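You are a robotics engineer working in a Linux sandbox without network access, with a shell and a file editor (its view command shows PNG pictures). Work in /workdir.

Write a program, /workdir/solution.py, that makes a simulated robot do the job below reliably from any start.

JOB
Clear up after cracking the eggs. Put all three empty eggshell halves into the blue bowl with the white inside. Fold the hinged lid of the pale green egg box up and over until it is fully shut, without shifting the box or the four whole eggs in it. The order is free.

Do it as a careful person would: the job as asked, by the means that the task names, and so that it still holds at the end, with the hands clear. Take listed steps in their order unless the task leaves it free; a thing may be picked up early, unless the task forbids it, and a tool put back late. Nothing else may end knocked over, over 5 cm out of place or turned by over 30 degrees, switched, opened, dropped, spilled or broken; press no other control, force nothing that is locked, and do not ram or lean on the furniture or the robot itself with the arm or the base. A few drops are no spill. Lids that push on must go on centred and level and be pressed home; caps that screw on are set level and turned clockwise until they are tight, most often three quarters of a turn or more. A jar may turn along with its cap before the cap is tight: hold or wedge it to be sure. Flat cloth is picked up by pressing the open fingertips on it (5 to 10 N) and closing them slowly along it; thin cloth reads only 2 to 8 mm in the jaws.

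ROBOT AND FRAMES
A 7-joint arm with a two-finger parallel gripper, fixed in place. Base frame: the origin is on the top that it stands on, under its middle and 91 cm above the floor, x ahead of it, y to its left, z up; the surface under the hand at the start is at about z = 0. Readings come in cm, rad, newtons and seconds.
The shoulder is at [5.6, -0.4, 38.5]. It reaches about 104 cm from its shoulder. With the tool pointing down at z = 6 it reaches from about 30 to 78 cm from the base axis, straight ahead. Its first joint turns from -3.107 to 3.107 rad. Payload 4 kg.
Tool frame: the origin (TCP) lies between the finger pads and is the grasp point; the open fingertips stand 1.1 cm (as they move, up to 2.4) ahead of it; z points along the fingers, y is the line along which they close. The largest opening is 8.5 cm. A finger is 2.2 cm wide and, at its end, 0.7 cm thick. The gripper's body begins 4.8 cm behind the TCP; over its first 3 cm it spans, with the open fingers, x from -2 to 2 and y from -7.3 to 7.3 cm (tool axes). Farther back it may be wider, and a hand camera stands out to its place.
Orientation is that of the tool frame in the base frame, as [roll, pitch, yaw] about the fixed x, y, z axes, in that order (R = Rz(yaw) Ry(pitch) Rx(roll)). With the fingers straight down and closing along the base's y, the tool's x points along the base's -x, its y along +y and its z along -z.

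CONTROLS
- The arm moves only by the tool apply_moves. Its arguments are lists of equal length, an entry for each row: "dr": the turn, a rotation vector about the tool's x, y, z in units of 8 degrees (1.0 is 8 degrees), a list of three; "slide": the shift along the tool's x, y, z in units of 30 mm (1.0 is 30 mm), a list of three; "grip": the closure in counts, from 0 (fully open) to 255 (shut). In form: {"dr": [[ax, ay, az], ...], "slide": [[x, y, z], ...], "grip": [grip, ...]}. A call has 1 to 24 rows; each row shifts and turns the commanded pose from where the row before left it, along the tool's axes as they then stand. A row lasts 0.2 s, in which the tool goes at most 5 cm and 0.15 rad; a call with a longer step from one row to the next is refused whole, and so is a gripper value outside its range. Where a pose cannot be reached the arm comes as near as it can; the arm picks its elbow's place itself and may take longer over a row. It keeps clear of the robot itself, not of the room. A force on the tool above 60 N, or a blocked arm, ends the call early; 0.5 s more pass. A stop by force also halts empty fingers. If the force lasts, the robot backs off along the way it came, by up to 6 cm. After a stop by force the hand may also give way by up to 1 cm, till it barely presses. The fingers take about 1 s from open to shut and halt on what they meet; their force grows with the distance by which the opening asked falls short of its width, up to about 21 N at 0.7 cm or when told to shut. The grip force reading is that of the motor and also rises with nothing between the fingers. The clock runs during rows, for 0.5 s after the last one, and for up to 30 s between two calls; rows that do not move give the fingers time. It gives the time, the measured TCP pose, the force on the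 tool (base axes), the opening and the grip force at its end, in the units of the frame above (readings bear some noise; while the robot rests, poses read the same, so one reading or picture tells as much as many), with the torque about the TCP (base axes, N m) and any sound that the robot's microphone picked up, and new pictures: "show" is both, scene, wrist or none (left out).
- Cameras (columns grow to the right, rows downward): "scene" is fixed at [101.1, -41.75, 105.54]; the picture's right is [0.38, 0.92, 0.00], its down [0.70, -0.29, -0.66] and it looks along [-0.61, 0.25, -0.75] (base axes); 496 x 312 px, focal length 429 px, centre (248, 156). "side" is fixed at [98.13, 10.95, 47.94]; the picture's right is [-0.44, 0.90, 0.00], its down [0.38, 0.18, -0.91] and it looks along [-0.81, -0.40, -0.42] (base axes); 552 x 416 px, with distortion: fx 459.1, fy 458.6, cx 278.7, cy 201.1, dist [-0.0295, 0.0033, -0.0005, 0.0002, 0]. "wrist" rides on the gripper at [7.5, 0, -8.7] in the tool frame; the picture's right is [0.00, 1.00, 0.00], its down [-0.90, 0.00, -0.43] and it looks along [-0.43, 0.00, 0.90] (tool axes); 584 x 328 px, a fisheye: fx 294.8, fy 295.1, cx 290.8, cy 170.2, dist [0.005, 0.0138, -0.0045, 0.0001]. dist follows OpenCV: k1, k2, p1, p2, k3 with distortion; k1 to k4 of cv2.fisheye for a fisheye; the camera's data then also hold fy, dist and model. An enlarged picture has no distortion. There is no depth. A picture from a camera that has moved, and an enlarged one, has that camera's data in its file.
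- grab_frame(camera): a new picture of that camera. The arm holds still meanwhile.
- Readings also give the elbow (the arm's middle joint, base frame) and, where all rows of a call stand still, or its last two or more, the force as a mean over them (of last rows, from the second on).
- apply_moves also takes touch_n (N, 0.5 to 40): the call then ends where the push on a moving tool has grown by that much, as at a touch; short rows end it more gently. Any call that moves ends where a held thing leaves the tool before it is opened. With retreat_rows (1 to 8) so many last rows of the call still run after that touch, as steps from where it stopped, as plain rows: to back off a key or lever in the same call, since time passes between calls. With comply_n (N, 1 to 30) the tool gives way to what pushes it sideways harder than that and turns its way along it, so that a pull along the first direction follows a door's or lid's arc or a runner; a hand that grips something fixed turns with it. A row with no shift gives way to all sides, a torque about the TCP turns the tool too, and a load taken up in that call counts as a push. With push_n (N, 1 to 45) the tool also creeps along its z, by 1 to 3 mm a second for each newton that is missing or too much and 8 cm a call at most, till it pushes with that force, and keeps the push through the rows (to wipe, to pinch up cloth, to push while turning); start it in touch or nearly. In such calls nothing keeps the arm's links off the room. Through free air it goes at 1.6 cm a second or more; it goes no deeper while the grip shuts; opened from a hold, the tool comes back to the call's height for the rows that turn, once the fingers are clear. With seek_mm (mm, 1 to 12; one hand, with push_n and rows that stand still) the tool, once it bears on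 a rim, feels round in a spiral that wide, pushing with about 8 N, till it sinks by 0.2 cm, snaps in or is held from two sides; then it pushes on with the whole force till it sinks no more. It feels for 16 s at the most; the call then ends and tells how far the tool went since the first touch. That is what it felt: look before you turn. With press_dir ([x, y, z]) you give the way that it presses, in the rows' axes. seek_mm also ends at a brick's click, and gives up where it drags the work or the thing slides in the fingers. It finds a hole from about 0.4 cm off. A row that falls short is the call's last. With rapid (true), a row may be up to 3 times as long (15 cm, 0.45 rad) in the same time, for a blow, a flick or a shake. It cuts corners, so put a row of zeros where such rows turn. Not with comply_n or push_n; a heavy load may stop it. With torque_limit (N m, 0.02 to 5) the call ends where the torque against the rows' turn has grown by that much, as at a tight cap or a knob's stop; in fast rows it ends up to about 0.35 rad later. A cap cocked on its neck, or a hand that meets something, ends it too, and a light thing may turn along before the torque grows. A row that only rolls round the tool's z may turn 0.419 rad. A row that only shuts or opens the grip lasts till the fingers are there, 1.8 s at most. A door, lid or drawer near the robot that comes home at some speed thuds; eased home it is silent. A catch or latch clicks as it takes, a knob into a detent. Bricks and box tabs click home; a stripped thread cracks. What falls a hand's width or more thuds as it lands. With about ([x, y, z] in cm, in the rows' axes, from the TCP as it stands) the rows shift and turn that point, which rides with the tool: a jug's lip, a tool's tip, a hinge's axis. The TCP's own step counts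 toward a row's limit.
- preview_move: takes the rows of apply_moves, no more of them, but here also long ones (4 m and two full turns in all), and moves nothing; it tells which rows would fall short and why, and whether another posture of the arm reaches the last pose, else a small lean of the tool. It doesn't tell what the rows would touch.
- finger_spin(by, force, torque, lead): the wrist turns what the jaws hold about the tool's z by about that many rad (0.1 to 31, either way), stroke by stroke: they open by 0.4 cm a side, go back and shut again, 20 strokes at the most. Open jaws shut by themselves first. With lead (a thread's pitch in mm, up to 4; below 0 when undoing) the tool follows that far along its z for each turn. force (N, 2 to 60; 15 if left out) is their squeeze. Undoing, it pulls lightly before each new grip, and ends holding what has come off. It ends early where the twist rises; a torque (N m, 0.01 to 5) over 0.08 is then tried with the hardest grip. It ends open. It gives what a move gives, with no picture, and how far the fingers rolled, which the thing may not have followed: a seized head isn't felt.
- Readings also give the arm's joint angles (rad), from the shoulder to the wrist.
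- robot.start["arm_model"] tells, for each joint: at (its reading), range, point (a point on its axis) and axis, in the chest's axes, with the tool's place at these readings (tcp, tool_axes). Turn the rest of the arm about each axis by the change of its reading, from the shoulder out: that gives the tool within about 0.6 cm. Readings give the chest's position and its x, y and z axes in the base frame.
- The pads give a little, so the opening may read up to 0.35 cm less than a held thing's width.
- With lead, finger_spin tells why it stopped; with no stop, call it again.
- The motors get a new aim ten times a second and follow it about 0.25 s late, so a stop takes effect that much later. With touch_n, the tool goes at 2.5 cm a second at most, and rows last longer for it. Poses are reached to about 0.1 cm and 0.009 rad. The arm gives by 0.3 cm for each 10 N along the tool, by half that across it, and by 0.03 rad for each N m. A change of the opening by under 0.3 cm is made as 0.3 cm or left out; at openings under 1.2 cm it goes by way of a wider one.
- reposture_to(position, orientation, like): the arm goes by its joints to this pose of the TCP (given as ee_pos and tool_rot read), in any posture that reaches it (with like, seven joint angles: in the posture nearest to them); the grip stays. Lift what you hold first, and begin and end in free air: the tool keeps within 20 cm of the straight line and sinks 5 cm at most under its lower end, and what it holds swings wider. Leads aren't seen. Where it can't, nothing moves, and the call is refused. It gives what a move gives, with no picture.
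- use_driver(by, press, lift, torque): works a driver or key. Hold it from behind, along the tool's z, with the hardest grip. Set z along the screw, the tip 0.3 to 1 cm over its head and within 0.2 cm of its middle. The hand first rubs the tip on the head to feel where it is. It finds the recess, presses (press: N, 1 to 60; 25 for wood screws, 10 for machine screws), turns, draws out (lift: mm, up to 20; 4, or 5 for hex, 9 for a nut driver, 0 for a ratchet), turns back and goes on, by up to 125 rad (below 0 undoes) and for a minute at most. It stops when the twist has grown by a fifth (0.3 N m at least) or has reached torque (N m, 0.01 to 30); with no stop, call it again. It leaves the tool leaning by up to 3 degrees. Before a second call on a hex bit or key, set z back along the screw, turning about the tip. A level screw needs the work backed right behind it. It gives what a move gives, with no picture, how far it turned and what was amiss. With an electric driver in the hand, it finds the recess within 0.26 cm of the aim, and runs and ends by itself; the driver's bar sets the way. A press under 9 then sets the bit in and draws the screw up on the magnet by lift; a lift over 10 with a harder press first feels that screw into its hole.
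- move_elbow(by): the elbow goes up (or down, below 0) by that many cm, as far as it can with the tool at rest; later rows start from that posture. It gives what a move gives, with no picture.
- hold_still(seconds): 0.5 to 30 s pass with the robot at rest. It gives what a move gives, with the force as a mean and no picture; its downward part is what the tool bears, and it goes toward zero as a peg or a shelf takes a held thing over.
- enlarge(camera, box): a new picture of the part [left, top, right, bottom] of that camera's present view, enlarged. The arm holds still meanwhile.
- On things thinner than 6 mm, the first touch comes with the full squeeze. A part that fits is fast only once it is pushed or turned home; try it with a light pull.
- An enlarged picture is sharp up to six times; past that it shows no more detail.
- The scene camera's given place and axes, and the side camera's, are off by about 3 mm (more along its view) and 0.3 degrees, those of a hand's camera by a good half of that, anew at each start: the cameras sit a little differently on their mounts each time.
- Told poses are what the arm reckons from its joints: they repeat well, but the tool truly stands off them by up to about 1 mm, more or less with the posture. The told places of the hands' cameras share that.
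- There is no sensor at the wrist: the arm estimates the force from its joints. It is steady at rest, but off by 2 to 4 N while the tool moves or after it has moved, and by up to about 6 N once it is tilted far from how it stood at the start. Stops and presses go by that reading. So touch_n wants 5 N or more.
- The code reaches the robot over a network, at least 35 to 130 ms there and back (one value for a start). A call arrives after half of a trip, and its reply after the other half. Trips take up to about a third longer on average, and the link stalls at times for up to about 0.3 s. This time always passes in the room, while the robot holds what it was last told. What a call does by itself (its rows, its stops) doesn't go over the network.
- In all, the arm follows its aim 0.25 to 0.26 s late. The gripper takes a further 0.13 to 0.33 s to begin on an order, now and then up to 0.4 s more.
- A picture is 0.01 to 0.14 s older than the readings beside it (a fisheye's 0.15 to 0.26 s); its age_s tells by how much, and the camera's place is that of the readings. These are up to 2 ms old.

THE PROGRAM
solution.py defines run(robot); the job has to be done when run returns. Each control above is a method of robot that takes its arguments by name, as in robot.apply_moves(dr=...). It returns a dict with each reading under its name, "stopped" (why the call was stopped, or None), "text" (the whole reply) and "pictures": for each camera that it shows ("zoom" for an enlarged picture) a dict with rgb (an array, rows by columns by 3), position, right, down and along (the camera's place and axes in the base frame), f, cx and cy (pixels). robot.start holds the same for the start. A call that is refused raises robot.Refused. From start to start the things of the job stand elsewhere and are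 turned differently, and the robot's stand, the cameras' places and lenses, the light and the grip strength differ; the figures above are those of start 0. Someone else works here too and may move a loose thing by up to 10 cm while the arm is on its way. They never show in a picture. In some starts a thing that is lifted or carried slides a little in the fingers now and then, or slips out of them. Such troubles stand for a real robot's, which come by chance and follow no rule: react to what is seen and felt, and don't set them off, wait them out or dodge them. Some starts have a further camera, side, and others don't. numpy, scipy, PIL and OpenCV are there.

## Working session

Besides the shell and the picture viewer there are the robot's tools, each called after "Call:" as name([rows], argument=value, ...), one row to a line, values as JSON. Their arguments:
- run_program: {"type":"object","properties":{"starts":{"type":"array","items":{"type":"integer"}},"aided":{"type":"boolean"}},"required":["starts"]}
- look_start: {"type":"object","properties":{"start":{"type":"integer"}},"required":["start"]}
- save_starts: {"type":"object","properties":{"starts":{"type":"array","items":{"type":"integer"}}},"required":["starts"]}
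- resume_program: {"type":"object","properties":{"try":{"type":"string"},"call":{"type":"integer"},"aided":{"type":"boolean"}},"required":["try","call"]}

Start 0 reads:
clock: 0.0
ee_pos: [34.27, -30.7, 36.91]
tool_rot: [3.141, 0.002, -3.141]
ft_force: [0.0, 0.0, 0.0]
ft_torque: [0.0, 0.0, 0.0]
gripper_width: 8.53
gripper_force: 0.1
joint angles: [-0.791, 0.293, 0.052, 1.632, -0.016, 1.216, -2.295]
elbow: [14.19, -9.01, 78.79]
chest position: [-0.01, 0.0, 38.48]
chest axes: [[1.0, 0.0, 0.0], [0.0, 1.0, 0.0], [0.0, 0.0, 1.0]]
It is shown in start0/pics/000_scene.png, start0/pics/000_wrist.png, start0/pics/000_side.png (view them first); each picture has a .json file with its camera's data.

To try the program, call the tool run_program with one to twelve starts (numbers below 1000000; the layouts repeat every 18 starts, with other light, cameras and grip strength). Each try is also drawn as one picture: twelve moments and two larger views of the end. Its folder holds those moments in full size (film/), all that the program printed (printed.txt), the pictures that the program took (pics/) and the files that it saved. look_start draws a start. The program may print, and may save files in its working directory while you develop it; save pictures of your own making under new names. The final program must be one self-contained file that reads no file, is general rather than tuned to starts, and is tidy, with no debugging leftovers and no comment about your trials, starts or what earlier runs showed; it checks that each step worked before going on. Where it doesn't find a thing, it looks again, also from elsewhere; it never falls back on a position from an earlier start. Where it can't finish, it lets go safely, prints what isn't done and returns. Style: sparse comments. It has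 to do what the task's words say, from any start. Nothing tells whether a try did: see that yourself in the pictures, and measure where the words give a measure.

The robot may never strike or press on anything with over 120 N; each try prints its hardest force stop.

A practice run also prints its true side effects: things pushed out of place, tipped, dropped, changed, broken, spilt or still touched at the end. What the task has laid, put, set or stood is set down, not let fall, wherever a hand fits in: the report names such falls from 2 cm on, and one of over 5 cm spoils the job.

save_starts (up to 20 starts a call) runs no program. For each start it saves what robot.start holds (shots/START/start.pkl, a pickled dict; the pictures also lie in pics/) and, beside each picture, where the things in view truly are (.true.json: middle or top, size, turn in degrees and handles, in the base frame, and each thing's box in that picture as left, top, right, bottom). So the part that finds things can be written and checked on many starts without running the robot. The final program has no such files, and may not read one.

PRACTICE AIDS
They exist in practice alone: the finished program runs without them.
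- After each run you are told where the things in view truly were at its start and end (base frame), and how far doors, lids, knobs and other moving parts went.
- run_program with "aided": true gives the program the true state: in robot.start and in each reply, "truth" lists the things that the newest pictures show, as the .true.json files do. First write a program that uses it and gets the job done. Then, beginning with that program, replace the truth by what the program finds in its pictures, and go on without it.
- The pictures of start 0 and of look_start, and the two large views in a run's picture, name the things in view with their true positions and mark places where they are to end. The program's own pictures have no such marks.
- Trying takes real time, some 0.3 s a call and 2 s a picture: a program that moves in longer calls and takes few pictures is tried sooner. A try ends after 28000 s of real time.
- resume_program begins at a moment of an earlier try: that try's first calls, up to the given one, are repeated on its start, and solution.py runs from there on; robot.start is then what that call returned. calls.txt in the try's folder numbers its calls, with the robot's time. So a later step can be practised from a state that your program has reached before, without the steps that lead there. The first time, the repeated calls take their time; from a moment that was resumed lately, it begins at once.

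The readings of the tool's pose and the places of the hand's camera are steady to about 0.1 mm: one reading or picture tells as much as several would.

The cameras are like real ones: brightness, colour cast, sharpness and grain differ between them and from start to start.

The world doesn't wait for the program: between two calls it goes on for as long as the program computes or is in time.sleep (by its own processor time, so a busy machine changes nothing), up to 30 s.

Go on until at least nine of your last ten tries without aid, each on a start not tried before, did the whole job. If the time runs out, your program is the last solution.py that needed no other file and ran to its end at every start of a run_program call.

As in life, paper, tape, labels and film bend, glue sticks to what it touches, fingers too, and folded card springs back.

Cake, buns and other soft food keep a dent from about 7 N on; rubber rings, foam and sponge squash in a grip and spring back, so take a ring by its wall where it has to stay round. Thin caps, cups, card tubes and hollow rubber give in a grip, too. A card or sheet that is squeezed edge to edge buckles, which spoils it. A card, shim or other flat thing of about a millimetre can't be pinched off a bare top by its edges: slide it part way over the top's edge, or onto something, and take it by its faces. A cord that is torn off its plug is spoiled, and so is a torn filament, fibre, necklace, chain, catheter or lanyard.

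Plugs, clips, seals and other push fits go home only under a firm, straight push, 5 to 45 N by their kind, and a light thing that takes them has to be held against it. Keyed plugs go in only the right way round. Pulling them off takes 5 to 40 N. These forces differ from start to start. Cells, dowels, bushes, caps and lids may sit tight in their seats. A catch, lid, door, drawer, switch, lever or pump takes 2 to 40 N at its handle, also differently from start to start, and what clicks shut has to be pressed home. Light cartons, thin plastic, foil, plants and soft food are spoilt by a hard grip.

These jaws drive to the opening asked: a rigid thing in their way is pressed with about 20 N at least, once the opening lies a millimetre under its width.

```bash
cd /workdir; ls -laR . | head -50; cat start0/pics/*.json; nproc; free -g; python3 -c "import cv2, scipy, numpy; print(cv2.__version__, scipy.__version__, numpy.__version__)"; pip list 2>/dev/null
```

```text
.:
total 16
drwxr-xr-x  4 agent agent 4096 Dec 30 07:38 .
drwxr-xr-x 22 root  root  4096 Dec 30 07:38 ..
drwxr-xr-x  2 agent agent 4096 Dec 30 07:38 pics
drwxr-xr-x  3 agent agent 4096 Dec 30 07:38 start0

./pics:
total 8
drwxr-xr-x 2 agent agent 4096 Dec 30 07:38 .
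drwxr-xr-x 4 agent agent 4096 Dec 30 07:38 ..

./start0:
total 12
drwxr-xr-x 3 agent agent 4096 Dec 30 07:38 .
drwxr-xr-x 4 agent agent 4096 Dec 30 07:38 ..
drwxr-xr-x 2 agent agent 4096 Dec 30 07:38 pics

./start0/pics:
total 924
drwxr-xr-x 2 agent agent   4096 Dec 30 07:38 .
drwxr-xr-x 3 agent agent   4096 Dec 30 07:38 ..
-rw-r--r-- 1 agent agent    195 Jan  1  1970 000_scene.json
-rw-r--r-- 1 agent agent 264924 Jan  1  1970 000_scene.png
-rw-r--r-- 1 agent agent    273 Jan  1  1970 000_side.json
-rw-r--r-- 1 agent agent 377634 Jan  1  1970 000_side.png
-rw-r--r-- 1 agent agent    268 Jan  1  1970 000_wrist.json
-rw-r--r-- 1 agent agent 278363 Jan  1  1970 000_wrist.png
{"position": [101.1, -41.75, 105.54], "right": [0.3813, 0.9245, 0.0], "down": [0.6978, -0.2878, -0.656], "along": [-0.6064, 0.2501, -0.7548], "f": 428.6, "cx": 248.0, "cy": 156.0, "age_s": 0.073}{"position": [98.13, 10.95, 47.94], "right": [-0.4381, 0.8989, 0.0], "down": [0.3792, 0.1848, -0.9067], "along": [-0.815, -0.3972, -0.4218], "f": 459.1, "cx": 278.7, "cy": 201.1, "fy": 458.6, "dist": [-0.0295, 0.0033, -0.0005, 0.0002, 0], "model": "radial", "age_s": 0.063}{"position": [26.68, -30.66, 45.67], "right": [0.0008, 1.0, 0.0005], "down": [0.9017, -0.0009, 0.4322], "along": [0.4322, 0.0001, -0.9017], "f": 294.8, "cx": 290.8, "cy": 170.2, "fy": 295.1, "dist": [0.005, 0.0138, -0.0045, 0.0001], "model": "fisheye", "age_s": 0.195}2
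               total        used        free      shared  buff/cache   available
Mem:               3           0           3           0           0           3
Swap:              0           0           0
4.12.0 1.16.1 2.3.5
```

View /workdir/start0/pics/000_scene.png

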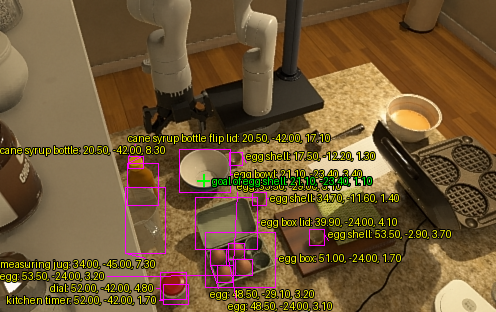

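View /workdir/start0/pics/000_wrist.png

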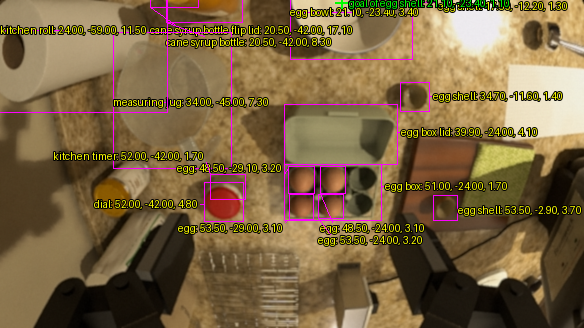

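View /workdir/start0/pics/000_side.png

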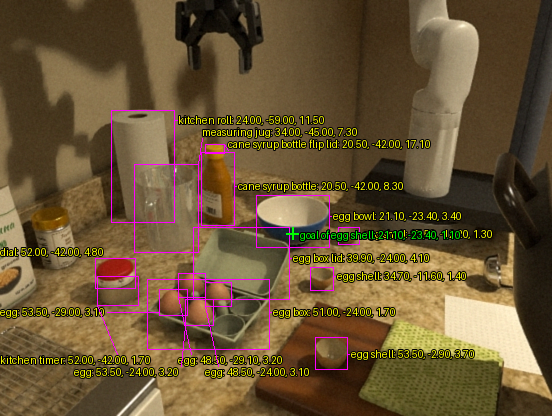

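Call:
save_starts(starts=[0,1,2,3,4,5,6,7,8,9,10,11,12,13,14,15,16,17])

```text
shots/0: start.pkl, pics/000_scene.true.json, pics/000_wrist.true.json, pics/000_side.true.json
shots/1: start.pkl, pics/000_scene.true.json, pics/000_wrist.true.json, pics/000_side.true.json
shots/2: start.pkl, pics/000_scene.true.json, pics/000_wrist.true.json, pics/000_side.true.json
shots/3: start.pkl, pics/000_scene.true.json, pics/000_wrist.true.json, pics/000_side.true.json
shots/4: start.pkl, pics/000_scene.true.json, pics/000_wrist.true.json, pics/000_side.true.json
shots/5: start.pkl, pics/000_scene.true.json, pics/000_wrist.true.json, pics/000_side.true.json
shots/6: start.pkl, pics/000_scene.true.json, pics/000_wrist.true.json, pics/000_side.true.json
shots/7: start.pkl, pics/000_scene.true.json, pics/000_wrist.true.json, pics/000_side.true.json
shots/8: start.pkl, pics/000_scene.true.json, pics/000_wrist.true.json, pics/000_side.true.json
shots/9: start.pkl, pics/000_scene.true.json, pics/000_wrist.true.json, pics/000_side.true.json
shots/10: start.pkl, pics/000_scene.true.json, pics/000_wrist.true.json, pics/000_side.true.json
shots/11: start.pkl, pics/000_scene.true.json, pics/000_wrist.true.json, pics/000_side.true.json
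shots/12: start.pkl, pics/000_scene.true.json, pics/000_wrist.true.json, pics/000_side.true.json
shots/13: start.pkl, pics/000_scene.true.json, pics/000_wrist.true.json, pics/000_side.true.json
shots/14: start.pkl, pics/000_scene.true.json, pics/000_wrist.true.json, pics/000_side.true.json
shots/15: start.pkl, pics/000_scene.true.json, pics/000_wrist.true.json, pics/000_side.true.json
shots/16: start.pkl, pics/000_scene.true.json, pics/000_wrist.true.json, pics/000_side.true.json
shots/17: start.pkl, pics/000_scene.true.json, pics/000_wrist.true.json, pics/000_side.true.json
```

```bash
cd /workdir; ls -R shots/0 shots/1; cat shots/0/pics/000_scene.true.json; python3 -c "
import pickle
d=pickle.load(open('shots/0/start.pkl','rb'))
for k,v in d.items():
    if k=='pictures':
        for c,p in v.items(): print(c,{a:(b.shape if a=='rgb' else b) for a,b in p.items()})
    else: print(k,':',v)
"
```

```text
shots/0:
pics
start.pkl

shots/0/pics:
000_scene.json
000_scene.png
000_scene.true.json
000_side.json
000_side.png
000_side.true.json
000_wrist.json
000_wrist.png
000_wrist.true.json

shots/1:
pics
start.pkl

shots/1/pics:
000_scene.json
000_scene.png
000_scene.true.json
000_side.json
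000_side.png
000_side.true.json
000_wrist.json
000_wrist.png
000_wrist.true.json
{"time_s": 0.0, "things": [{"name": "egg shell", "centre": [53.5, -2.9, 3.7], "size": [4.0, 4.0, 3.1], "yaw": 89.0, "tilt": 0, "foot_top_z": [2.2, 5.3], "box": [309, 229, 324, 245]}, {"name": "egg bowl", "centre": [21.1, -23.4, 3.4], "size": [15.0, 14.8, 6.8], "yaw": 89.0, "tilt": 0, "foot_top_z": [0.0, 6.8], "box": [179, 149, 230, 192]}, {"name": "egg shell", "centre": [17.5, -12.2, 1.3], "size": [4.0, 4.0, 2.7], "yaw": 98.0, "tilt": 0, "foot_top_z": [0.0, 2.7], "box": [229, 152, 242, 165]}, {"name": "egg shell", "centre": [34.7, -11.6, 1.4], "size": [4.0, 4.0, 2.9], "yaw": -18.0, "tilt": 0, "foot_top_z": [0.0, 2.9], "box": [252, 192, 266, 205]}, {"name": "egg box lid", "centre": [39.9, -24.0, 4.1], "handles": [[36.0, -24.0, 8.5]], "moves": "turns", "axis": [0.0, -1.0, 0.0], "pivot": [45.7, -24.0, 3.5], "now": 150.0, "shut_open": [0.0, 150.0], "box": [195, 197, 257, 249]}, {"name": "cane syrup bottle flip lid", "centre": [20.5, -42.0, 17.1], "handles": [[18.4, -41.6, 16.8]], "moves": "turns", "axis": [0.17, 0.98, 0.0], "pivot": [22.4, -42.3, 16.7], "now": -0.0, "shut_open": [0.0, 150.0], "box": [128, 156, 143, 168]}, {"name": "measuring jug", "centre": [34.0, -45.0, 7.3], "size": [17.3, 12.0, 14.5], "yaw": 20.0, "tilt": 0, "foot_top_z": [0.0, 14.5], "handles": [[41.6, -42.3, 8.0]], "box": [125, 187, 165, 253]}, {"name": "cane syrup bottle", "centre": [20.5, -42.0, 8.3], "size": [7.2, 4.6, 16.6], "yaw": -100.0, "tilt": 0, "foot_top_z": [0.0, 16.6], "box": [127, 163, 158, 205]}, {"name": "egg", "centre": [48.5, -29.1, 3.2], "size": [4.2, 4.2, 5.5], "yaw": 144.0, "tilt": 1, "foot_top_z": [0.4, 6.0], "box": [210, 249, 226, 265]}, {"name": "egg", "centre": [48.5, -24.0, 3.1], "size": [4.2, 4.2,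 5.5], "yaw": -95.0, "tilt": 1, "foot_top_z": [0.4, 5.9], "box": [228, 243, 244, 259]}, {"name": "dial", "centre": [52.0, -42.0, 4.8], "moves": "turns", "axis": [0.0, 0.0, -1.0], "pivot": [52.0, -42.0, 3.9], "now": 0.0, "shut_open": [0.0, 355.0], "box": [160, 272, 186, 299]}, {"name": "egg", "centre": [53.5, -29.0, 3.1], "size": [4.2, 4.2, 5.5], "yaw": 85.0, "tilt": 2, "foot_top_z": [0.3, 6.0], "box": [217, 265, 233, 282]}, {"name": "kitchen roll", "centre": [24.0, -59.0, 11.5], "size": [11.2, 11.2, 23.0], "yaw": 180.0, "tilt": 0, "foot_top_z": [0.0, 23.0]}, {"name": "egg", "centre": [53.5, -24.0, 3.2], "size": [4.2, 4.2, 5.5], "yaw": -155.0, "tilt": 0, "foot_top_z": [0.4, 5.9], "box": [235, 259, 252, 275]}, {"name": "egg box", "centre": [51.0, -24.0, 1.7], "size": [15.6, 10.6, 3.4], "yaw": 90.0, "tilt": 0, "foot_top_z": [0.0, 3.4], "box": [205, 232, 275, 287]}, {"name": "kitchen timer", "centre": [52.0, -42.0, 1.7], "size": [6.2, 6.2, 3.4], "yaw": -150.0, "tilt": 0, "foot_top_z": [0.0, 3.5], "box": [163, 284, 188, 304]}]}stopped : None
text : clock: 0.0
ee_pos: [34.27, -30.7, 36.91]
tool_rot: [3.141, 0.002, -3.141]
ft_force: [0.0, 0.0, 0.0]
ft_torque: [0.0, 0.0, 0.0]
gripper_width: 8.53
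gripper_force: 0.1
joint angles: [-0.791, 0.293, 0.052, 1.632, -0.016, 1.216, -2.295]
elbow: [14.19, -9.01, 78.79]
chest position: [-0.01, 0.0, 38.48]
chest axes: [[1.0, 0.0, 0.0], [0.0, 1.0, 0.0], [0.0, 0.0, 1.0]]
clock : 0.0
ee_pos : [34.27, -30.7, 36.91]
tool_rot : [3.141, 0.002, -3.141]
ft_force : [0.0, 0.0, 0.0]
ft_torque : [0.0, 0.0, 0.0]
gripper_width : 8.53
gripper_force : 0.1
joint angles : [-0.791, 0.293, 0.052, 1.632, -0.016, 1.216, -2.295]
elbow : [14.19, -9.01, 78.79]
chest position : [-0.01, 0.0, 38.48]
chest axes : [[1.0, 0.0, 0.0], [0.0, 1.0, 0.0], [0.0, 0.0, 1.0]]
scene {'position': array([101.1 , -41.75, 105.54]), 'right': array([0.3813, 0.9245, 0.    ]), 'down': array([ 0.6978, -0.2878, -0.656 ]), 'along': array([-0.6064,  0.2501, -0.7548]), 'f': 428.6, 'cx': 248.0, 'cy': 156.0, 'age_s': 0.073, 'rgb': (312, 496, 3)}
wrist {'position': array([ 26.68, -30.66,  45.67]), 'right': array([8.e-04, 1.e+00, 5.e-04]), 'down': array([ 9.017e-01, -9.000e-04,  4.322e-01]), 'along': array([ 4.322e-01,  1.000e-04, -9.017e-01]), 'f': 294.8, 'cx': 290.8, 'cy': 170.2, 'fy': 295.1, 'dist': array([ 0.005 ,  0.0138, -0.0045,  0.0001]), 'model': 'fisheye', 'age_s': 0.195, 'rgb': (328, 584, 3)}
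side {'position': array([98.13, 10.95, 47.94]), 'right': array([-0.4381,  0.8989,  0.    ]), 'down': array([ 0.3792,  0.1848, -0.9067]), 'along': array([-0.815 , -0.3972, -0.4218]), 'f': 459.1, 'cx': 278.7, 'cy': 201.1, 'fy': 458.6, 'dist': array([-0.0295,  0.0033, -0.0005,  0.0002,  0.    ]), 'model': 'radial', 'age_s': 0.063, 'rgb': (416, 552, 3)}
arm_model : {'at': [-0.79116, 0.29287, 0.05201, 1.63188, -0.01641, 1.21597, -2.29581], 'range': [[-3.05433, 3.05433], [-2.19911, 2.19911], [-3.05433, 3.05433], [0.03491, 2.53073], [-3.05433, 3.05433], [-2.04204, 2.04204], [-3.05433, 3.05433]], 'point': [[6.0, 0.0, -12.83], [5.62, -0.38, 0.0], [9.43, -5.14, 20.15], [14.18, -9.04, 40.28], [27.61, -23.26, 33.05], [34.21, -30.69, 29.39], [34.24, -30.69, 12.64]], 'axis': [[0.0, 0.0, 1.0], [0.7112, 0.703, 0.0], [-0.2029, 0.2053, -0.9574], [0.7452, 0.6667, -0.015], [-0.6217, 0.7026, 0.3462], [0.749, 0.6626, 0.0003], [-0.001, 0.0007, 1.0]], 'slides': [False, False, False, False, False, False, False], 'tcp': [34.26, -30.7, -1.56], 'tool_axes': [[-1.0, 0.0008, -0.001], [0.0008, 1.0, -0.0007], [0.001, -0.0007, -1.0]]}
```

```bash
cd /workdir; mkdir -p dev; cat > dev/truth.py <<'E'
import json,pickle,glob,numpy as np
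def things(s):
    out=[]
    for f in sorted(glob.glob(f'/workdir/shots/{s}/pics/*.true.json')):
        for t in json.load(open(f))['things']:
            if not any(o['name']==t['name'] and o['centre']==t['centre'] for o in out): out.append(t)
    return out
def start(s): return pickle.load(open(f'/workdir/shots/{s}/start.pkl','rb'))
if __name__=='__main__':
  for s in range(18):
    d=start(s)
    print('==',s,d['ee_pos'],d['tool_rot'],list(d['pictures']), d['pictures']['scene']['position'], d['pictures']['scene']['rgb'].shape,d['pictures']['wrist']['rgb'].shape, d['pictures']['wrist']['f'])
    for t in sorted(things(s),key=lambda t:t['name']):
        if t['name'] in('egg','dial','cane syrup bottle flip lid'): continue
        print('  ',t['name'],t['centre'],t.get('size',''),t.get('yaw',''),t.get('tilt',''),t.get('foot_top_z',''),*( [t['handles'],t['axis'],t['pivot'],t['now'],t['shut_open']] if 'pivot' in t else []))
E
python3 dev/truth.py
python3 - <<'E'
import cv2,numpy as np
for cam in ['scene','wrist','side']:
  for k in range(3):
    ims=[]
    for s in range(6*k,6*k+6):
        im=cv2.imread(f'/workdir/shots/{s}/pics/000_{cam}.png')
        im=cv2.resize(im,None,fx=1.6 if cam=='scene' else 1.4,fy=1.6 if cam=='scene' else 1.4,interpolation=cv2.INTER_CUBIC)
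        cv2.putText(im,str(s),(5,25),0,0.9,(0,255,0),2)
        ims.append(im)
    H=max(i.shape[0] for i in ims);W=max(i.shape[1] for i in ims)
    ims=[cv2.copyMakeBorder(i,0,H-i.shape[0],0,W-i.shape[1],0) for i in ims]
    cv2.imwrite(f'/workdir/dev/m_{cam}{k}.png',np.vstack([np.hstack(ims[i:i+2]) for i in (0,2,4)]))
E
```

```text
== 0 [34.27, -30.7, 36.91] [3.141, 0.002, -3.141] ['scene', 'wrist', 'side'] [101.1  -41.75 105.54] (312, 496, 3) (328, 584, 3) 294.8
   cane syrup bottle [20.5, -42.0, 8.3] [7.2, 4.6, 16.6] -100.0 0 [0.0, 16.6]
   egg bowl [21.1, -23.4, 3.4] [15.0, 14.8, 6.8] 89.0 0 [0.0, 6.8]
   egg box [51.0, -24.0, 1.7] [15.6, 10.6, 3.4] 90.0 0 [0.0, 3.4]
   egg box lid [39.9, -24.0, 4.1]     [[36.0, -24.0, 8.5]] [0.0, -1.0, 0.0] [45.7, -24.0, 3.5] 150.0 [0.0, 150.0]
   egg shell [53.5, -2.9, 3.7] [4.0, 4.0, 3.1] 89.0 0 [2.2, 5.3]
   egg shell [17.5, -12.2, 1.3] [4.0, 4.0, 2.7] 98.0 0 [0.0, 2.7]
   egg shell [34.7, -11.6, 1.4] [4.0, 4.0, 2.9] -18.0 0 [0.0, 2.9]
   kitchen roll [24.0, -59.0, 11.5] [11.2, 11.2, 23.0] 180.0 0 [0.0, 23.0]
   kitchen timer [52.0, -42.0, 1.7] [6.2, 6.2, 3.4] -150.0 0 [0.0, 3.5]
   measuring jug [34.0, -45.0, 7.3] [17.3, 12.0, 14.5] 20.0 0 [0.0, 14.5]
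== 1 [8.66, -48.6, 30.34] [-3.141, 0.0, -3.142] ['scene', 'wrist', 'side'] [62.32 13.52 77.44] (312, 496, 3) (328, 584, 3) 294.8
   cane syrup bottle [20.5, -47.0, 8.3] [7.2, 4.6, 16.6] -100.0 0 [0.0, 16.6]
   egg bowl [22.0, -32.0, 3.4] [15.0, 14.8, 6.8] 180.0 0 [0.0, 6.8]
   egg box lid [39.8, -29.0, 4.1]     [[36.0, -29.0, 8.5]] [0.0, -1.0, 0.0] [45.7, -29.0, 3.5] 150.0 [0.0, 150.0]
   egg shell [46.3, -9.3, 3.7] [4.0, 4.0, 3.1] 160.0 0 [2.2, 5.3]
   egg shell [20.9, -16.3, 1.3] [4.0, 4.0, 2.7] -81.0 0 [0.0, 2.7]
   egg shell [23.0, -8.4, 1.4] [4.0, 4.0, 2.9] -8.0 0 [0.0, 2.9]
   kitchen roll [24.0, -64.0, 11.5] [11.2, 11.2, 23.0] 180.0 0 [0.0, 23.0]
   measuring jug [34.0, -50.0, 7.3] [17.3, 12.0, 14.5] 20.0 0 [0.0, 14.5]
== 2 [51.27, -18.1, 36.77] [3.141, 0.0, -3.142] ['scene', 'wrist', 'side'] [ 46.1   49.84 112.22] (312, 496, 3) (328, 584, 3) 294.8
   cutting board [51.5, 3.8, 1.1] [20.0, 28.0, 2.2] 178.0 0 [0.0, 2.2]
   egg bowl [20.3, -23.3, 3.4] [15.0, 14.8, 6.8] -40.0 0 [0.0, 6.8]
   egg box [51.0, -24.0, 1.7] [15.6, 10.6, 3.4] 90.0 0 [0.0, 3.4]
   egg box lid [39.8, -24.0, 4.1]     [[36.0, -24.0, 8.5]] [0.0, -1.0, 0.0] [45.7, -24.0, 3.5] 150.0 [0.0, 150.0]
   egg shell [51.9, -6.5, 3.7] [4.0, 4.0, 3.1] 122.0 0 [2.2, 5.3]
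   egg shell [24.2, 0.2, 1.3] [4.0, 4.0, 2.7] -128.0 0 [0.0, 2.7]
   egg shell [35.5, -5.7, 1.4] [4.0, 4.0, 2.9] -57.0 0 [0.0, 2.9]
   kitchen timer [52.0, -42.0, 1.7] [6.2, 6.2, 3.4] -150.0 0 [0.0, 3.5]
   waffle iron lid [55.0, 21.5, 19.5]     [[55.0, 12.5, 33.0]] [1.0, 0.0, 0.0] [55.0, 31.2, 8.8] 122.0 [0.0, 122.0]
   waffle iron plug [76.5, -14.7, 6.2] [3.6, 4.0, 4.3] 180.0 90 [4.2, 8.2]
== 3 [49.65, -3.22, 37.72] [-3.14, 0.002, -3.141] ['scene', 'wrist', 'side'] [149.01 -34.11 113.49] (312, 496, 3) (328, 584, 3) 294.8
   cutting board [51.5, 3.8, 1.1] [20.0, 28.0, 2.2] 178.0 0 [0.0, 2.2]
   dishcloth [49.8, 10.1, 2.8]    
   egg bowl [15.1, -23.3, 3.4] [15.0, 14.8, 6.8] -137.0 0 [0.0, 6.8]
   egg box [51.0, -24.0, 1.7] [15.6, 10.6, 3.4] 90.0 0 [0.0, 3.4]
   egg box lid [39.8, -24.0, 4.1]     [[36.0, -24.0, 8.5]] [0.0, -1.0, 0.0] [45.7, -24.0, 3.5] 150.0 [0.0, 150.0]
   egg shell [43.8, -4.4, 3.7] [4.0, 4.0, 3.1] -118.0 0 [2.2, 5.3]
   egg shell [17.6, 3.5, 1.3] [4.0, 4.0, 2.7] 4.0 0 [0.0, 2.7]
   egg shell [16.1, -5.3, 1.4] [4.0, 4.0, 2.9] -83.0 0 [0.0, 2.9]
   waffle iron cord [69.3, 7.4, 0.5]    
   waffle iron lid [55.0, 21.5, 19.5]     [[55.0, 12.5, 33.0]] [1.0, 0.0, 0.0] [55.0, 31.2, 8.8] 122.0 [0.0, 122.0]
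   waffle iron plug [76.5, -14.7, 6.2] [3.6, 4.0, 4.3] 180.0 90 [4.2, 8.2]
== 4 [44.57, -13.8, 36.49] [3.142, 0.002, -3.142] ['scene', 'wrist', 'side'] [ 67.76 -66.94  65.57] (312, 496, 3) (328, 584, 3) 294.8
   batter ladle [34.5, 5.8, 3.0] [20.1, 5.6, 5.9] -135.0 0 [0.0, 5.9]
   cutting board [42.6, -30.2, 1.1] [20.0, 28.0, 2.2] 133.0 0 [0.0, 2.2]
   dishcloth [45.9, -24.5, 2.8]    
   egg bowl [4.6, -32.6, 3.4] [15.0, 14.8, 6.8] -48.0 0 [0.0, 6.8]
   egg box lid [14.7, -41.6, 4.1]     [[12.0, -38.9, 8.5]] [-0.71, -0.71, 0.0] [18.9, -45.8, 3.5] 150.0 [0.0, 150.0]
   egg shell [36.7, -31.3, 3.7] [4.0, 4.0, 3.1] -46.0 0 [2.2, 5.3]
   egg shell [22.0, -18.8, 1.3] [4.0, 4.0, 2.7] 52.0 0 [0.0, 2.7]
   egg shell [31.9, -16.5, 1.4] [4.0, 4.0, 2.9] 61.0 0 [0.0, 2.9]
   paper towel [43.3, -3.2, 0.0]    
   waffle iron [73.9, -3.9, 4.7] [29.7, 29.8, 9.4] 135.0 0 [0.0, 9.4]
   waffle iron lid [57.6, -20.2, 19.5]     [[51.3, -26.5, 33.0]] [0.71, -0.71, 0.0] [64.5, -13.3, 8.8] 122.0 [0.0, 122.0]
== 5 [46.16, -28.59, 35.35] [3.14, 0.002, 3.141] ['scene', 'wrist', 'side'] [55.52 22.67 83.28] (312, 496, 3) (328, 584, 3) 294.8
   cane syrup bottle [20.5, -42.0, 8.3] [7.2, 4.6, 16.6] -100.0 0 [0.0, 16.6]
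   egg bowl [19.4, -23.7, 3.4] [15.0, 14.8, 6.8] -161.0 0 [0.0, 6.8]
   egg box [51.0, -24.0, 1.7] [15.6, 10.6, 3.4] 90.0 0 [0.0, 3.4]
   egg box lid [39.8, -24.0, 4.1]     [[36.0, -24.0, 8.5]] [0.0, -1.0, 0.0] [45.7, -24.0, 3.5] 150.0 [0.0, 150.0]
   egg shell [48.4, -1.8, 3.7] [4.0, 4.0, 3.1] 148.0 0 [2.2, 5.3]
   egg shell [22.8, -9.9, 1.3] [4.0, 4.0, 2.7] 59.0 0 [0.0, 2.7]
   egg shell [16.8, -2.5, 1.4] [4.0, 4.0, 2.9] -150.0 0 [0.0, 2.9]
   kitchen timer [52.0, -42.0, 1.7] [6.2, 6.2, 3.4] -150.0 0 [0.0, 3.5]
   lid [49.0, -60.0, 9.5] [6.8, 6.8, 1.8] -170.0 0 [8.6, 10.4]
   measuring jug [34.0, -45.0, 7.3] [17.3, 12.0, 14.5] 20.0 0 [0.0, 14.5]
== 6 [29.55, -45.6, 30.35] [3.142, 0.0, -3.141] ['scene', 'wrist', 'side'] [ 98.27 -18.16 105.03] (312, 496, 3) (328, 584, 3) 294.8
   baking powder tin [44.0, -60.0, 5.0] [6.0, 6.0, 10.0] -170.0 0 [0.0, 10.0]
   cane syrup bottle [15.5, -42.0, 8.3] [7.2, 4.6, 16.6] -100.0 0 [0.0, 16.6]
   egg bowl [11.4, -25.0, 3.4] [15.0, 14.8, 6.8] -164.0 0 [0.0, 6.8]
   egg box lid [34.9, -24.0, 4.1]     [[31.0, -24.0, 8.5]] [0.0, -1.0, 0.0] [40.7, -24.0, 3.5] 150.0 [0.0, 150.0]
   egg shell [42.2, -7.0, 3.7] [4.0, 4.0, 3.1] -100.0 0 [2.2, 5.3]
   egg shell [16.8, -3.9, 1.3] [4.0, 4.0, 2.7] -161.0 0 [0.0, 2.7]
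   egg shell [17.6, 5.2, 1.4] [4.0, 4.0, 2.9] -60.0 0 [0.0, 2.9]
   kitchen roll [19.0, -59.0, 11.5] [11.2, 11.2, 23.0] 180.0 0 [0.0, 23.0]
   kitchen timer [47.0, -42.0, 1.7] [6.2, 6.2, 3.4] -150.0 0 [0.0, 3.5]
   lid [44.0, -60.0, 9.5] [6.8, 6.8, 1.8] -170.0 0 [8.6, 10.4]
   measuring jug [29.0, -45.0, 7.3] [17.3, 12.0, 14.5] 20.0 0 [0.0, 14.5]
== 7 [-5.33, -48.12, 33.12] [-3.141, -0.002, 3.14] ['scene', 'wrist', 'side'] [ 40.73 -73.99  80.38] (312, 496, 3) (328, 584, 3) 294.8
   cane syrup bottle [-15.2, -44.2, 8.3] [7.2, 4.6, 16.6] -145.0 0 [0.0, 16.6]
   egg bowl [0.0, -33.4, 3.4] [15.0, 14.8, 6.8] -42.0 0 [0.0, 6.8]
   egg box [19.1, -53.0, 1.7] [15.6, 10.6, 3.4] 45.0 0 [0.0, 3.4]
   egg box lid [11.2, -45.2, 4.1]     [[8.5, -42.4, 8.5]] [-0.71, -0.71, 0.0] [15.3, -49.3, 3.5] 150.0 [0.0, 150.0]
   egg shell [34.1, -44.9, 3.7] [4.0, 4.0, 3.1] 49.0 0 [2.2, 5.3]
   egg shell [5.3, -22.7, 1.3] [4.0, 4.0, 2.7] -41.0 0 [0.0, 2.7]
   egg shell [18.1, -25.9, 1.4] [4.0, 4.0, 2.9] 70.0 0 [0.0, 2.9]
   kitchen roll [-24.7, -58.7, 11.5] [11.2, 11.2, 23.0] 135.0 0 [0.0, 23.0]
   kitchen timer [7.1, -66.5, 1.7] [6.2, 6.2, 3.4] 165.0 0 [0.0, 3.5]
   lid [-7.8, -77.1, 9.5] [6.8, 6.8, 1.8] 145.0 0 [8.6, 10.4]
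   measuring jug [-7.8, -55.9, 7.3] [17.3, 12.0, 14.5] -25.0 0 [0.0, 14.5]
== 8 [53.58, -8.84, 28.87] [-3.142, 0.0, 3.141] ['scene', 'wrist', 'side'] [ 75.88 -43.05  75.72] (312, 496, 3) (328, 584, 3) 294.8
   cutting board [51.5, 3.8, 1.1] [20.0, 28.0, 2.2] 178.0 0 [0.0, 2.2]
   dishcloth [49.8, 10.1, 2.8]    
   egg bowl [22.9, -23.3, 3.4] [15.0, 14.8, 6.8] 28.0 0 [0.0, 6.8]
   egg box [51.0, -24.0, 1.7] [15.6, 10.6, 3.4] 90.0 0 [0.0, 3.4]
   egg box lid [39.8, -24.0, 4.1]     [[36.0, -24.0, 8.5]] [0.0, -1.0, 0.0] [45.7, -24.0, 3.5] 150.0 [0.0, 150.0]
   egg shell [45.2, -2.6, 3.7] [4.0, 4.0, 3.1] -117.0 0 [2.2, 5.3]
   egg shell [24.5, 1.9, 1.3] [4.0, 4.0, 2.7] -112.0 0 [0.0, 2.7]
   egg shell [19.9, -5.5, 1.4] [4.0, 4.0, 2.9] -69.0 0 [0.0, 2.9]
   waffle iron cord [69.3, 7.4, 0.5]    
   waffle iron lid [55.0, 21.5, 19.5]     [[55.0, 12.5, 33.0]] [1.0, 0.0, 0.0] [55.0, 31.2, 8.8] 122.0 [0.0, 122.0]
   waffle iron plug [76.5, -14.7, 6.2] [3.6, 4.0, 4.3] 180.0 90 [4.2, 8.2]
== 9 [28.99, -41.81, 28.85] [3.141, 0.0, 3.14] ['scene', 'wrist', 'side'] [80.93  7.04 70.17] (312, 496, 3) (328, 584, 3) 294.8
   cane syrup bottle [15.5, -47.0, 8.3] [7.2, 4.6, 16.6] -100.0 0 [0.0, 16.6]
   egg bowl [13.1, -23.6, 3.4] [15.0, 14.8, 6.8] 115.0 0 [0.0, 6.8]
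   egg box [46.0, -29.0, 1.7] [15.6, 10.6, 3.4] 90.0 0 [0.0, 3.4]
   egg box lid [34.8, -29.0, 4.1]     [[31.0, -29.0, 8.5]] [0.0, -1.0, 0.0] [40.7, -29.0, 3.5] 150.0 [0.0, 150.0]
   egg shell [48.9, -7.7, 3.7] [4.0, 4.0, 3.1] -43.0 0 [2.2, 5.3]
   egg shell [29.7, -17.4, 1.3] [4.0, 4.0, 2.7] -82.0 0 [0.0, 2.7]
   egg shell [26.4, -24.6, 1.4] [4.0, 4.0, 2.9] -2.0 0 [0.0, 2.9]
   kitchen roll [19.0, -64.0, 11.5] [11.2, 11.2, 23.0] 180.0 0 [0.0, 23.0]
   kitchen timer [47.0, -47.0, 1.7] [6.2, 6.2, 3.4] -150.0 0 [0.0, 3.5]
   lid [44.0, -65.0, 9.5] [6.8, 6.8, 1.8] -170.0 0 [8.6, 10.4]
   measuring jug [29.0, -50.0, 7.3] [17.3, 12.0, 14.5] 20.0 0 [0.0, 14.5]
== 10 [42.87, -28.91, 30.93] [3.141, 0.002, 3.14] ['scene', 'wrist', 'side'] [120.8    9.95  80.6 ] (312, 496, 3) (328, 584, 3) 294.8
   cane syrup bottle [20.5, -47.0, 8.3] [7.2, 4.6, 16.6] -100.0 0 [0.0, 16.6]
   cutting board [51.5, -1.2, 1.1] [20.0, 28.0, 2.2] 178.0 0 [0.0, 2.2]
   egg bowl [22.0, -32.0, 3.4] [15.0, 14.8, 6.8] 180.0 0 [0.0, 6.8]
   egg box [51.0, -29.0, 1.7] [15.6, 10.6, 3.4] 90.0 0 [0.0, 3.4]
   egg box lid [39.8, -29.0, 4.1]     [[36.0, -29.0, 8.5]] [0.0, -1.0, 0.0] [45.7, -29.0, 3.5] 150.0 [0.0, 150.0]
   egg shell [44.4, -5.4, 3.7] [4.0, 4.0, 3.1] -100.0 0 [2.2, 5.3]
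   egg shell [16.0, 0.8, 1.3] [4.0, 4.0, 2.7] -136.0 0 [0.0, 2.7]
   egg shell [24.2, -17.7, 1.4] [4.0, 4.0, 2.9] 132.0 0 [0.0, 2.9]
   kitchen timer [52.0, -47.0, 1.7] [6.2, 6.2, 3.4] -150.0 0 [0.0, 3.5]
   measuring jug [34.0, -50.0, 7.3] [17.3, 12.0, 14.5] 20.0 0 [0.0, 14.5]
== 11 [50.62, -7.64, 36.06] [3.14, 0.0, 3.14] ['scene', 'wrist', 'side'] [ 84.15 -20.09  75.55] (312, 496, 3) (328, 584, 3) 294.8
   cutting board [51.5, 3.8, 1.1] [20.0, 28.0, 2.2] 178.0 0 [0.0, 2.2]
   dishcloth [49.8, 10.1, 2.8]    
   egg bowl [25.1, -21.3, 3.4] [15.0, 14.8, 6.8] 6.0 0 [0.0, 6.8]
   egg box [51.0, -24.0, 1.7] [15.6, 10.6, 3.4] 90.0 0 [0.0, 3.4]
   egg box lid [39.8, -24.0, 4.1]     [[36.0, -24.0, 8.5]] [0.0, -1.0, 0.0] [45.7, -24.0, 3.5] 150.0 [0.0, 150.0]
   egg shell [45.8, -7.7, 3.7] [4.0, 4.0, 3.1] 129.0 0 [2.2, 5.3]
   egg shell [32.2, -8.5, 1.3] [4.0, 4.0, 2.7] -108.0 0 [0.0, 2.7]
   egg shell [20.4, 1.5, 1.4] [4.0, 4.0, 2.9] 144.0 0 [0.0, 2.9]
   waffle iron cord [69.3, 7.4, 0.5]    
   waffle iron lid [55.0, 21.5, 19.5]     [[55.0, 12.5, 33.0]] [1.0, 0.0, 0.0] [55.0, 31.2, 8.8] 122.0 [0.0, 122.0]
   waffle iron plug [76.5, -14.7, 6.2] [3.6, 4.0, 4.3] 180.0 90 [4.2, 8.2]
== 12 [53.17, -11.24, 30.33] [3.142, 0.0, 3.14] ['scene', 'wrist', 'side'] [25.2  44.92 80.97] (312, 496, 3) (328, 584, 3) 294.8
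   cutting board [51.5, 3.8, 1.1] [20.0, 28.0, 2.2] 178.0 0 [0.0, 2.2]
   dishcloth [49.8, 10.1, 2.8]    
   egg bowl [15.3, -21.5, 3.4] [15.0, 14.8, 6.8] -11.0 0 [0.0, 6.8]
   egg box [51.0, -24.0, 1.7] [15.6, 10.6, 3.4] 90.0 0 [0.0, 3.4]
   egg box lid [39.8, -24.0, 4.1]     [[36.0, -24.0, 8.5]] [0.0, -1.0, 0.0] [45.7, -24.0, 3.5] 150.0 [0.0, 150.0]
   egg shell [46.6, -5.4, 3.7] [4.0, 4.0, 3.1] 139.0 0 [2.2, 5.3]
   egg shell [26.4, 5.1, 1.3] [4.0, 4.0, 2.7] -100.0 0 [0.0, 2.7]
   egg shell [34.3, 4.1, 1.4] [4.0, 4.0, 2.9] 76.0 0 [0.0, 2.9]
   waffle iron cord [69.3, 7.4, 0.5]    
   waffle iron lid [55.0, 21.5, 19.5]     [[55.0, 12.5, 33.0]] [1.0, 0.0, 0.0] [55.0, 31.2, 8.8] 122.0 [0.0, 122.0]
   waffle iron plug [76.5, -14.7, 6.2] [3.6, 4.0, 4.3] 180.0 90 [4.2, 8.2]
== 13 [29.97, -39.26, 31.99] [3.141, 0.0, 3.141] ['scene', 'wrist', 'side'] [74.41 14.83 66.79] (312, 496, 3) (328, 584, 3) 294.8
   cane syrup bottle [15.5, -47.0, 8.3] [7.2, 4.6, 16.6] -100.0 0 [0.0, 16.6]
   egg bowl [16.7, -26.9, 3.4] [15.0, 14.8, 6.8] 70.0 0 [0.0, 6.8]
   egg box [46.0, -29.0, 1.7] [15.6, 10.6, 3.4] 90.0 0 [0.0, 3.4]
   egg box lid [34.8, -29.0, 4.1]     [[31.0, -29.0, 8.5]] [0.0, -1.0, 0.0] [40.7, -29.0, 3.5] 150.0 [0.0, 150.0]
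   egg shell [41.4, -12.5, 3.7] [4.0, 4.0, 3.1] 31.0 0 [2.2, 5.3]
   egg shell [16.5, -11.1, 1.3] [4.0, 4.0, 2.7] 18.0 0 [0.0, 2.7]
   egg shell [26.4, -5.8, 1.4] [4.0, 4.0, 2.9] -172.0 0 [0.0, 2.9]
   kitchen roll [19.0, -64.0, 11.5] [11.2, 11.2, 23.0] 180.0 0 [0.0, 23.0]
   kitchen timer [47.0, -47.0, 1.7] [6.2, 6.2, 3.4] -150.0 0 [0.0, 3.5]
   measuring jug [29.0, -50.0, 7.3] [17.3, 12.0, 14.5] 20.0 0 [0.0, 14.5]
== 14 [46.64, 3.85, 38.8] [3.138, -0.002, 3.14] ['scene', 'wrist', 'side'] [82.79  0.72 76.16] (312, 496, 3) (328, 584, 3) 294.8
   cutting board [51.5, 3.8, 1.1] [20.0, 28.0, 2.2] 178.0 0 [0.0, 2.2]
   dishcloth [49.8, 10.1, 2.8]    
   egg bowl [22.0, -24.0, 3.4] [15.0, 14.8, 6.8] -59.0 0 [0.0, 6.8]
   egg box lid [39.8, -24.0, 4.1]     [[36.0, -24.0, 8.5]] [0.0, -1.0, 0.0] [45.7, -24.0, 3.5] 150.0 [0.0, 150.0]
   egg shell [48.4, -6.8, 3.7] [4.0, 4.0, 3.1] -81.0 0 [2.2, 5.3]
   egg shell [17.5, 6.6, 1.3] [4.0, 4.0, 2.7] -144.0 0 [0.0, 2.7]
   egg shell [18.9, -9.6, 1.4] [4.0, 4.0, 2.9] 71.0 0 [0.0, 2.9]
   waffle iron cord [69.3, 7.4, 0.5]    
   waffle iron lid [55.0, 21.5, 19.5]     [[55.0, 12.5, 33.0]] [1.0, 0.0, 0.0] [55.0, 31.2, 8.8] 122.0 [0.0, 122.0]
== 15 [42.53, -17.2, 38.28] [-3.14, 0.0, 3.142] ['scene', 'wrist', 'side'] [-11.55 -51.43  85.47] (312, 496, 3) (328, 584, 3) 294.8
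   cutting board [46.5, -1.2, 1.1] [20.0, 28.0, 2.2] 178.0 0 [0.0, 2.2]
   dishcloth [44.8, 5.1, 2.8]    
   egg bowl [17.0, -32.0, 3.4] [15.0, 14.8, 6.8] 180.0 0 [0.0, 6.8]
   egg box [46.0, -29.0, 1.7] [15.6, 10.6, 3.4] 90.0 0 [0.0, 3.4]
   egg box lid [34.8, -29.0, 4.1]     [[31.0, -29.0, 8.5]] [0.0, -1.0, 0.0] [40.7, -29.0, 3.5] 150.0 [0.0, 150.0]
   egg shell [48.3, -8.8, 3.7] [4.0, 4.0, 3.1] 93.0 0 [2.2, 5.3]
   egg shell [13.7, -10.9, 1.3] [4.0, 4.0, 2.7] 109.0 0 [0.0, 2.7]
   egg shell [30.2, -18.4, 1.4] [4.0, 4.0, 2.9] 138.0 0 [0.0, 2.9]
   waffle iron lid [50.0, 16.5, 19.5]     [[50.0, 7.5, 33.0]] [1.0, 0.0, 0.0] [50.0, 26.2, 8.8] 122.0 [0.0, 122.0]
   waffle iron plug [71.5, -19.7, 6.2] [3.6, 4.0, 4.3] 180.0 90 [4.2, 8.2]
== 16 [16.66, -42.82, 32.16] [-3.141, 0.0, -3.141] ['scene', 'wrist', 'side'] [79.75 16.53 65.99] (312, 496, 3) (328, 584, 3) 294.8
   cane syrup bottle [20.5, -42.0, 8.3] [7.2, 4.6, 16.6] -100.0 0 [0.0, 16.6]
   egg bowl [27.2, -24.4, 3.4] [15.0, 14.8, 6.8] -111.0 0 [0.0, 6.8]
   egg box lid [39.9, -24.0, 4.1]     [[36.0, -24.0, 8.5]] [0.0, -1.0, 0.0] [45.7, -24.0, 3.5] 150.0 [0.0, 150.0]
   egg shell [51.3, -7.7, 3.7] [4.0, 4.0, 3.1] -83.0 0 [2.2, 5.3]
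   egg shell [36.9, -10.9, 1.3] [4.0, 4.0, 2.7] 22.0 0 [0.0, 2.7]
   egg shell [23.9, -2.9, 1.4] [4.0, 4.0, 2.9] 150.0 0 [0.0, 2.9]
   kitchen roll [24.0, -59.0, 11.5] [11.2, 11.2, 23.0] 180.0 0 [0.0, 23.0]
   lid [49.0, -60.0, 9.5] [6.8, 6.8, 1.8] -170.0 0 [8.6, 10.4]
   measuring jug [34.0, -45.0, 7.3] [17.3, 12.0, 14.5] 20.0 0 [0.0, 14.5]
== 17 [53.33, -10.65, 33.0] [3.141, 0.0, 3.141] ['scene', 'wrist', 'side'] [ 84.23 -43.76  67.34] (312, 496, 3) (328, 584, 3) 294.8
   cutting board [51.5, 3.8, 1.1] [20.0, 28.0, 2.2] 178.0 0 [0.0, 2.2]
   dishcloth [49.8, 10.1, 2.8]    
   egg bowl [16.6, -23.1, 3.4] [15.0, 14.8, 6.8] -24.0 0 [0.0, 6.8]
   egg box [51.0, -24.0, 1.7] [15.6, 10.6, 3.4] 90.0 0 [0.0, 3.4]
   egg box lid [39.8, -24.0, 4.1]     [[36.0, -24.0, 8.5]] [0.0, -1.0, 0.0] [45.7, -24.0, 3.5] 150.0 [0.0, 150.0]
   egg shell [46.1, -2.2, 3.7] [4.0, 4.0, 3.1] -125.0 0 [2.2, 5.3]
   egg shell [36.5, -13.3, 1.3] [4.0, 4.0, 2.7] 64.0 0 [0.0, 2.7]
   egg shell [32.7, -0.9, 1.4] [4.0, 4.0, 2.9] 19.0 0 [0.0, 2.9]
   waffle iron cord [69.3, 7.4, 0.5]    
   waffle iron lid [55.0, 21.5, 19.5]     [[55.0, 12.5, 33.0]] [1.0, 0.0, 0.0] [55.0, 31.2, 8.8] 122.0 [0.0, 122.0]
   waffle iron plug [76.5, -14.7, 6.2] [3.6, 4.0, 4.3] 180.0 90 [4.2, 8.2]
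```

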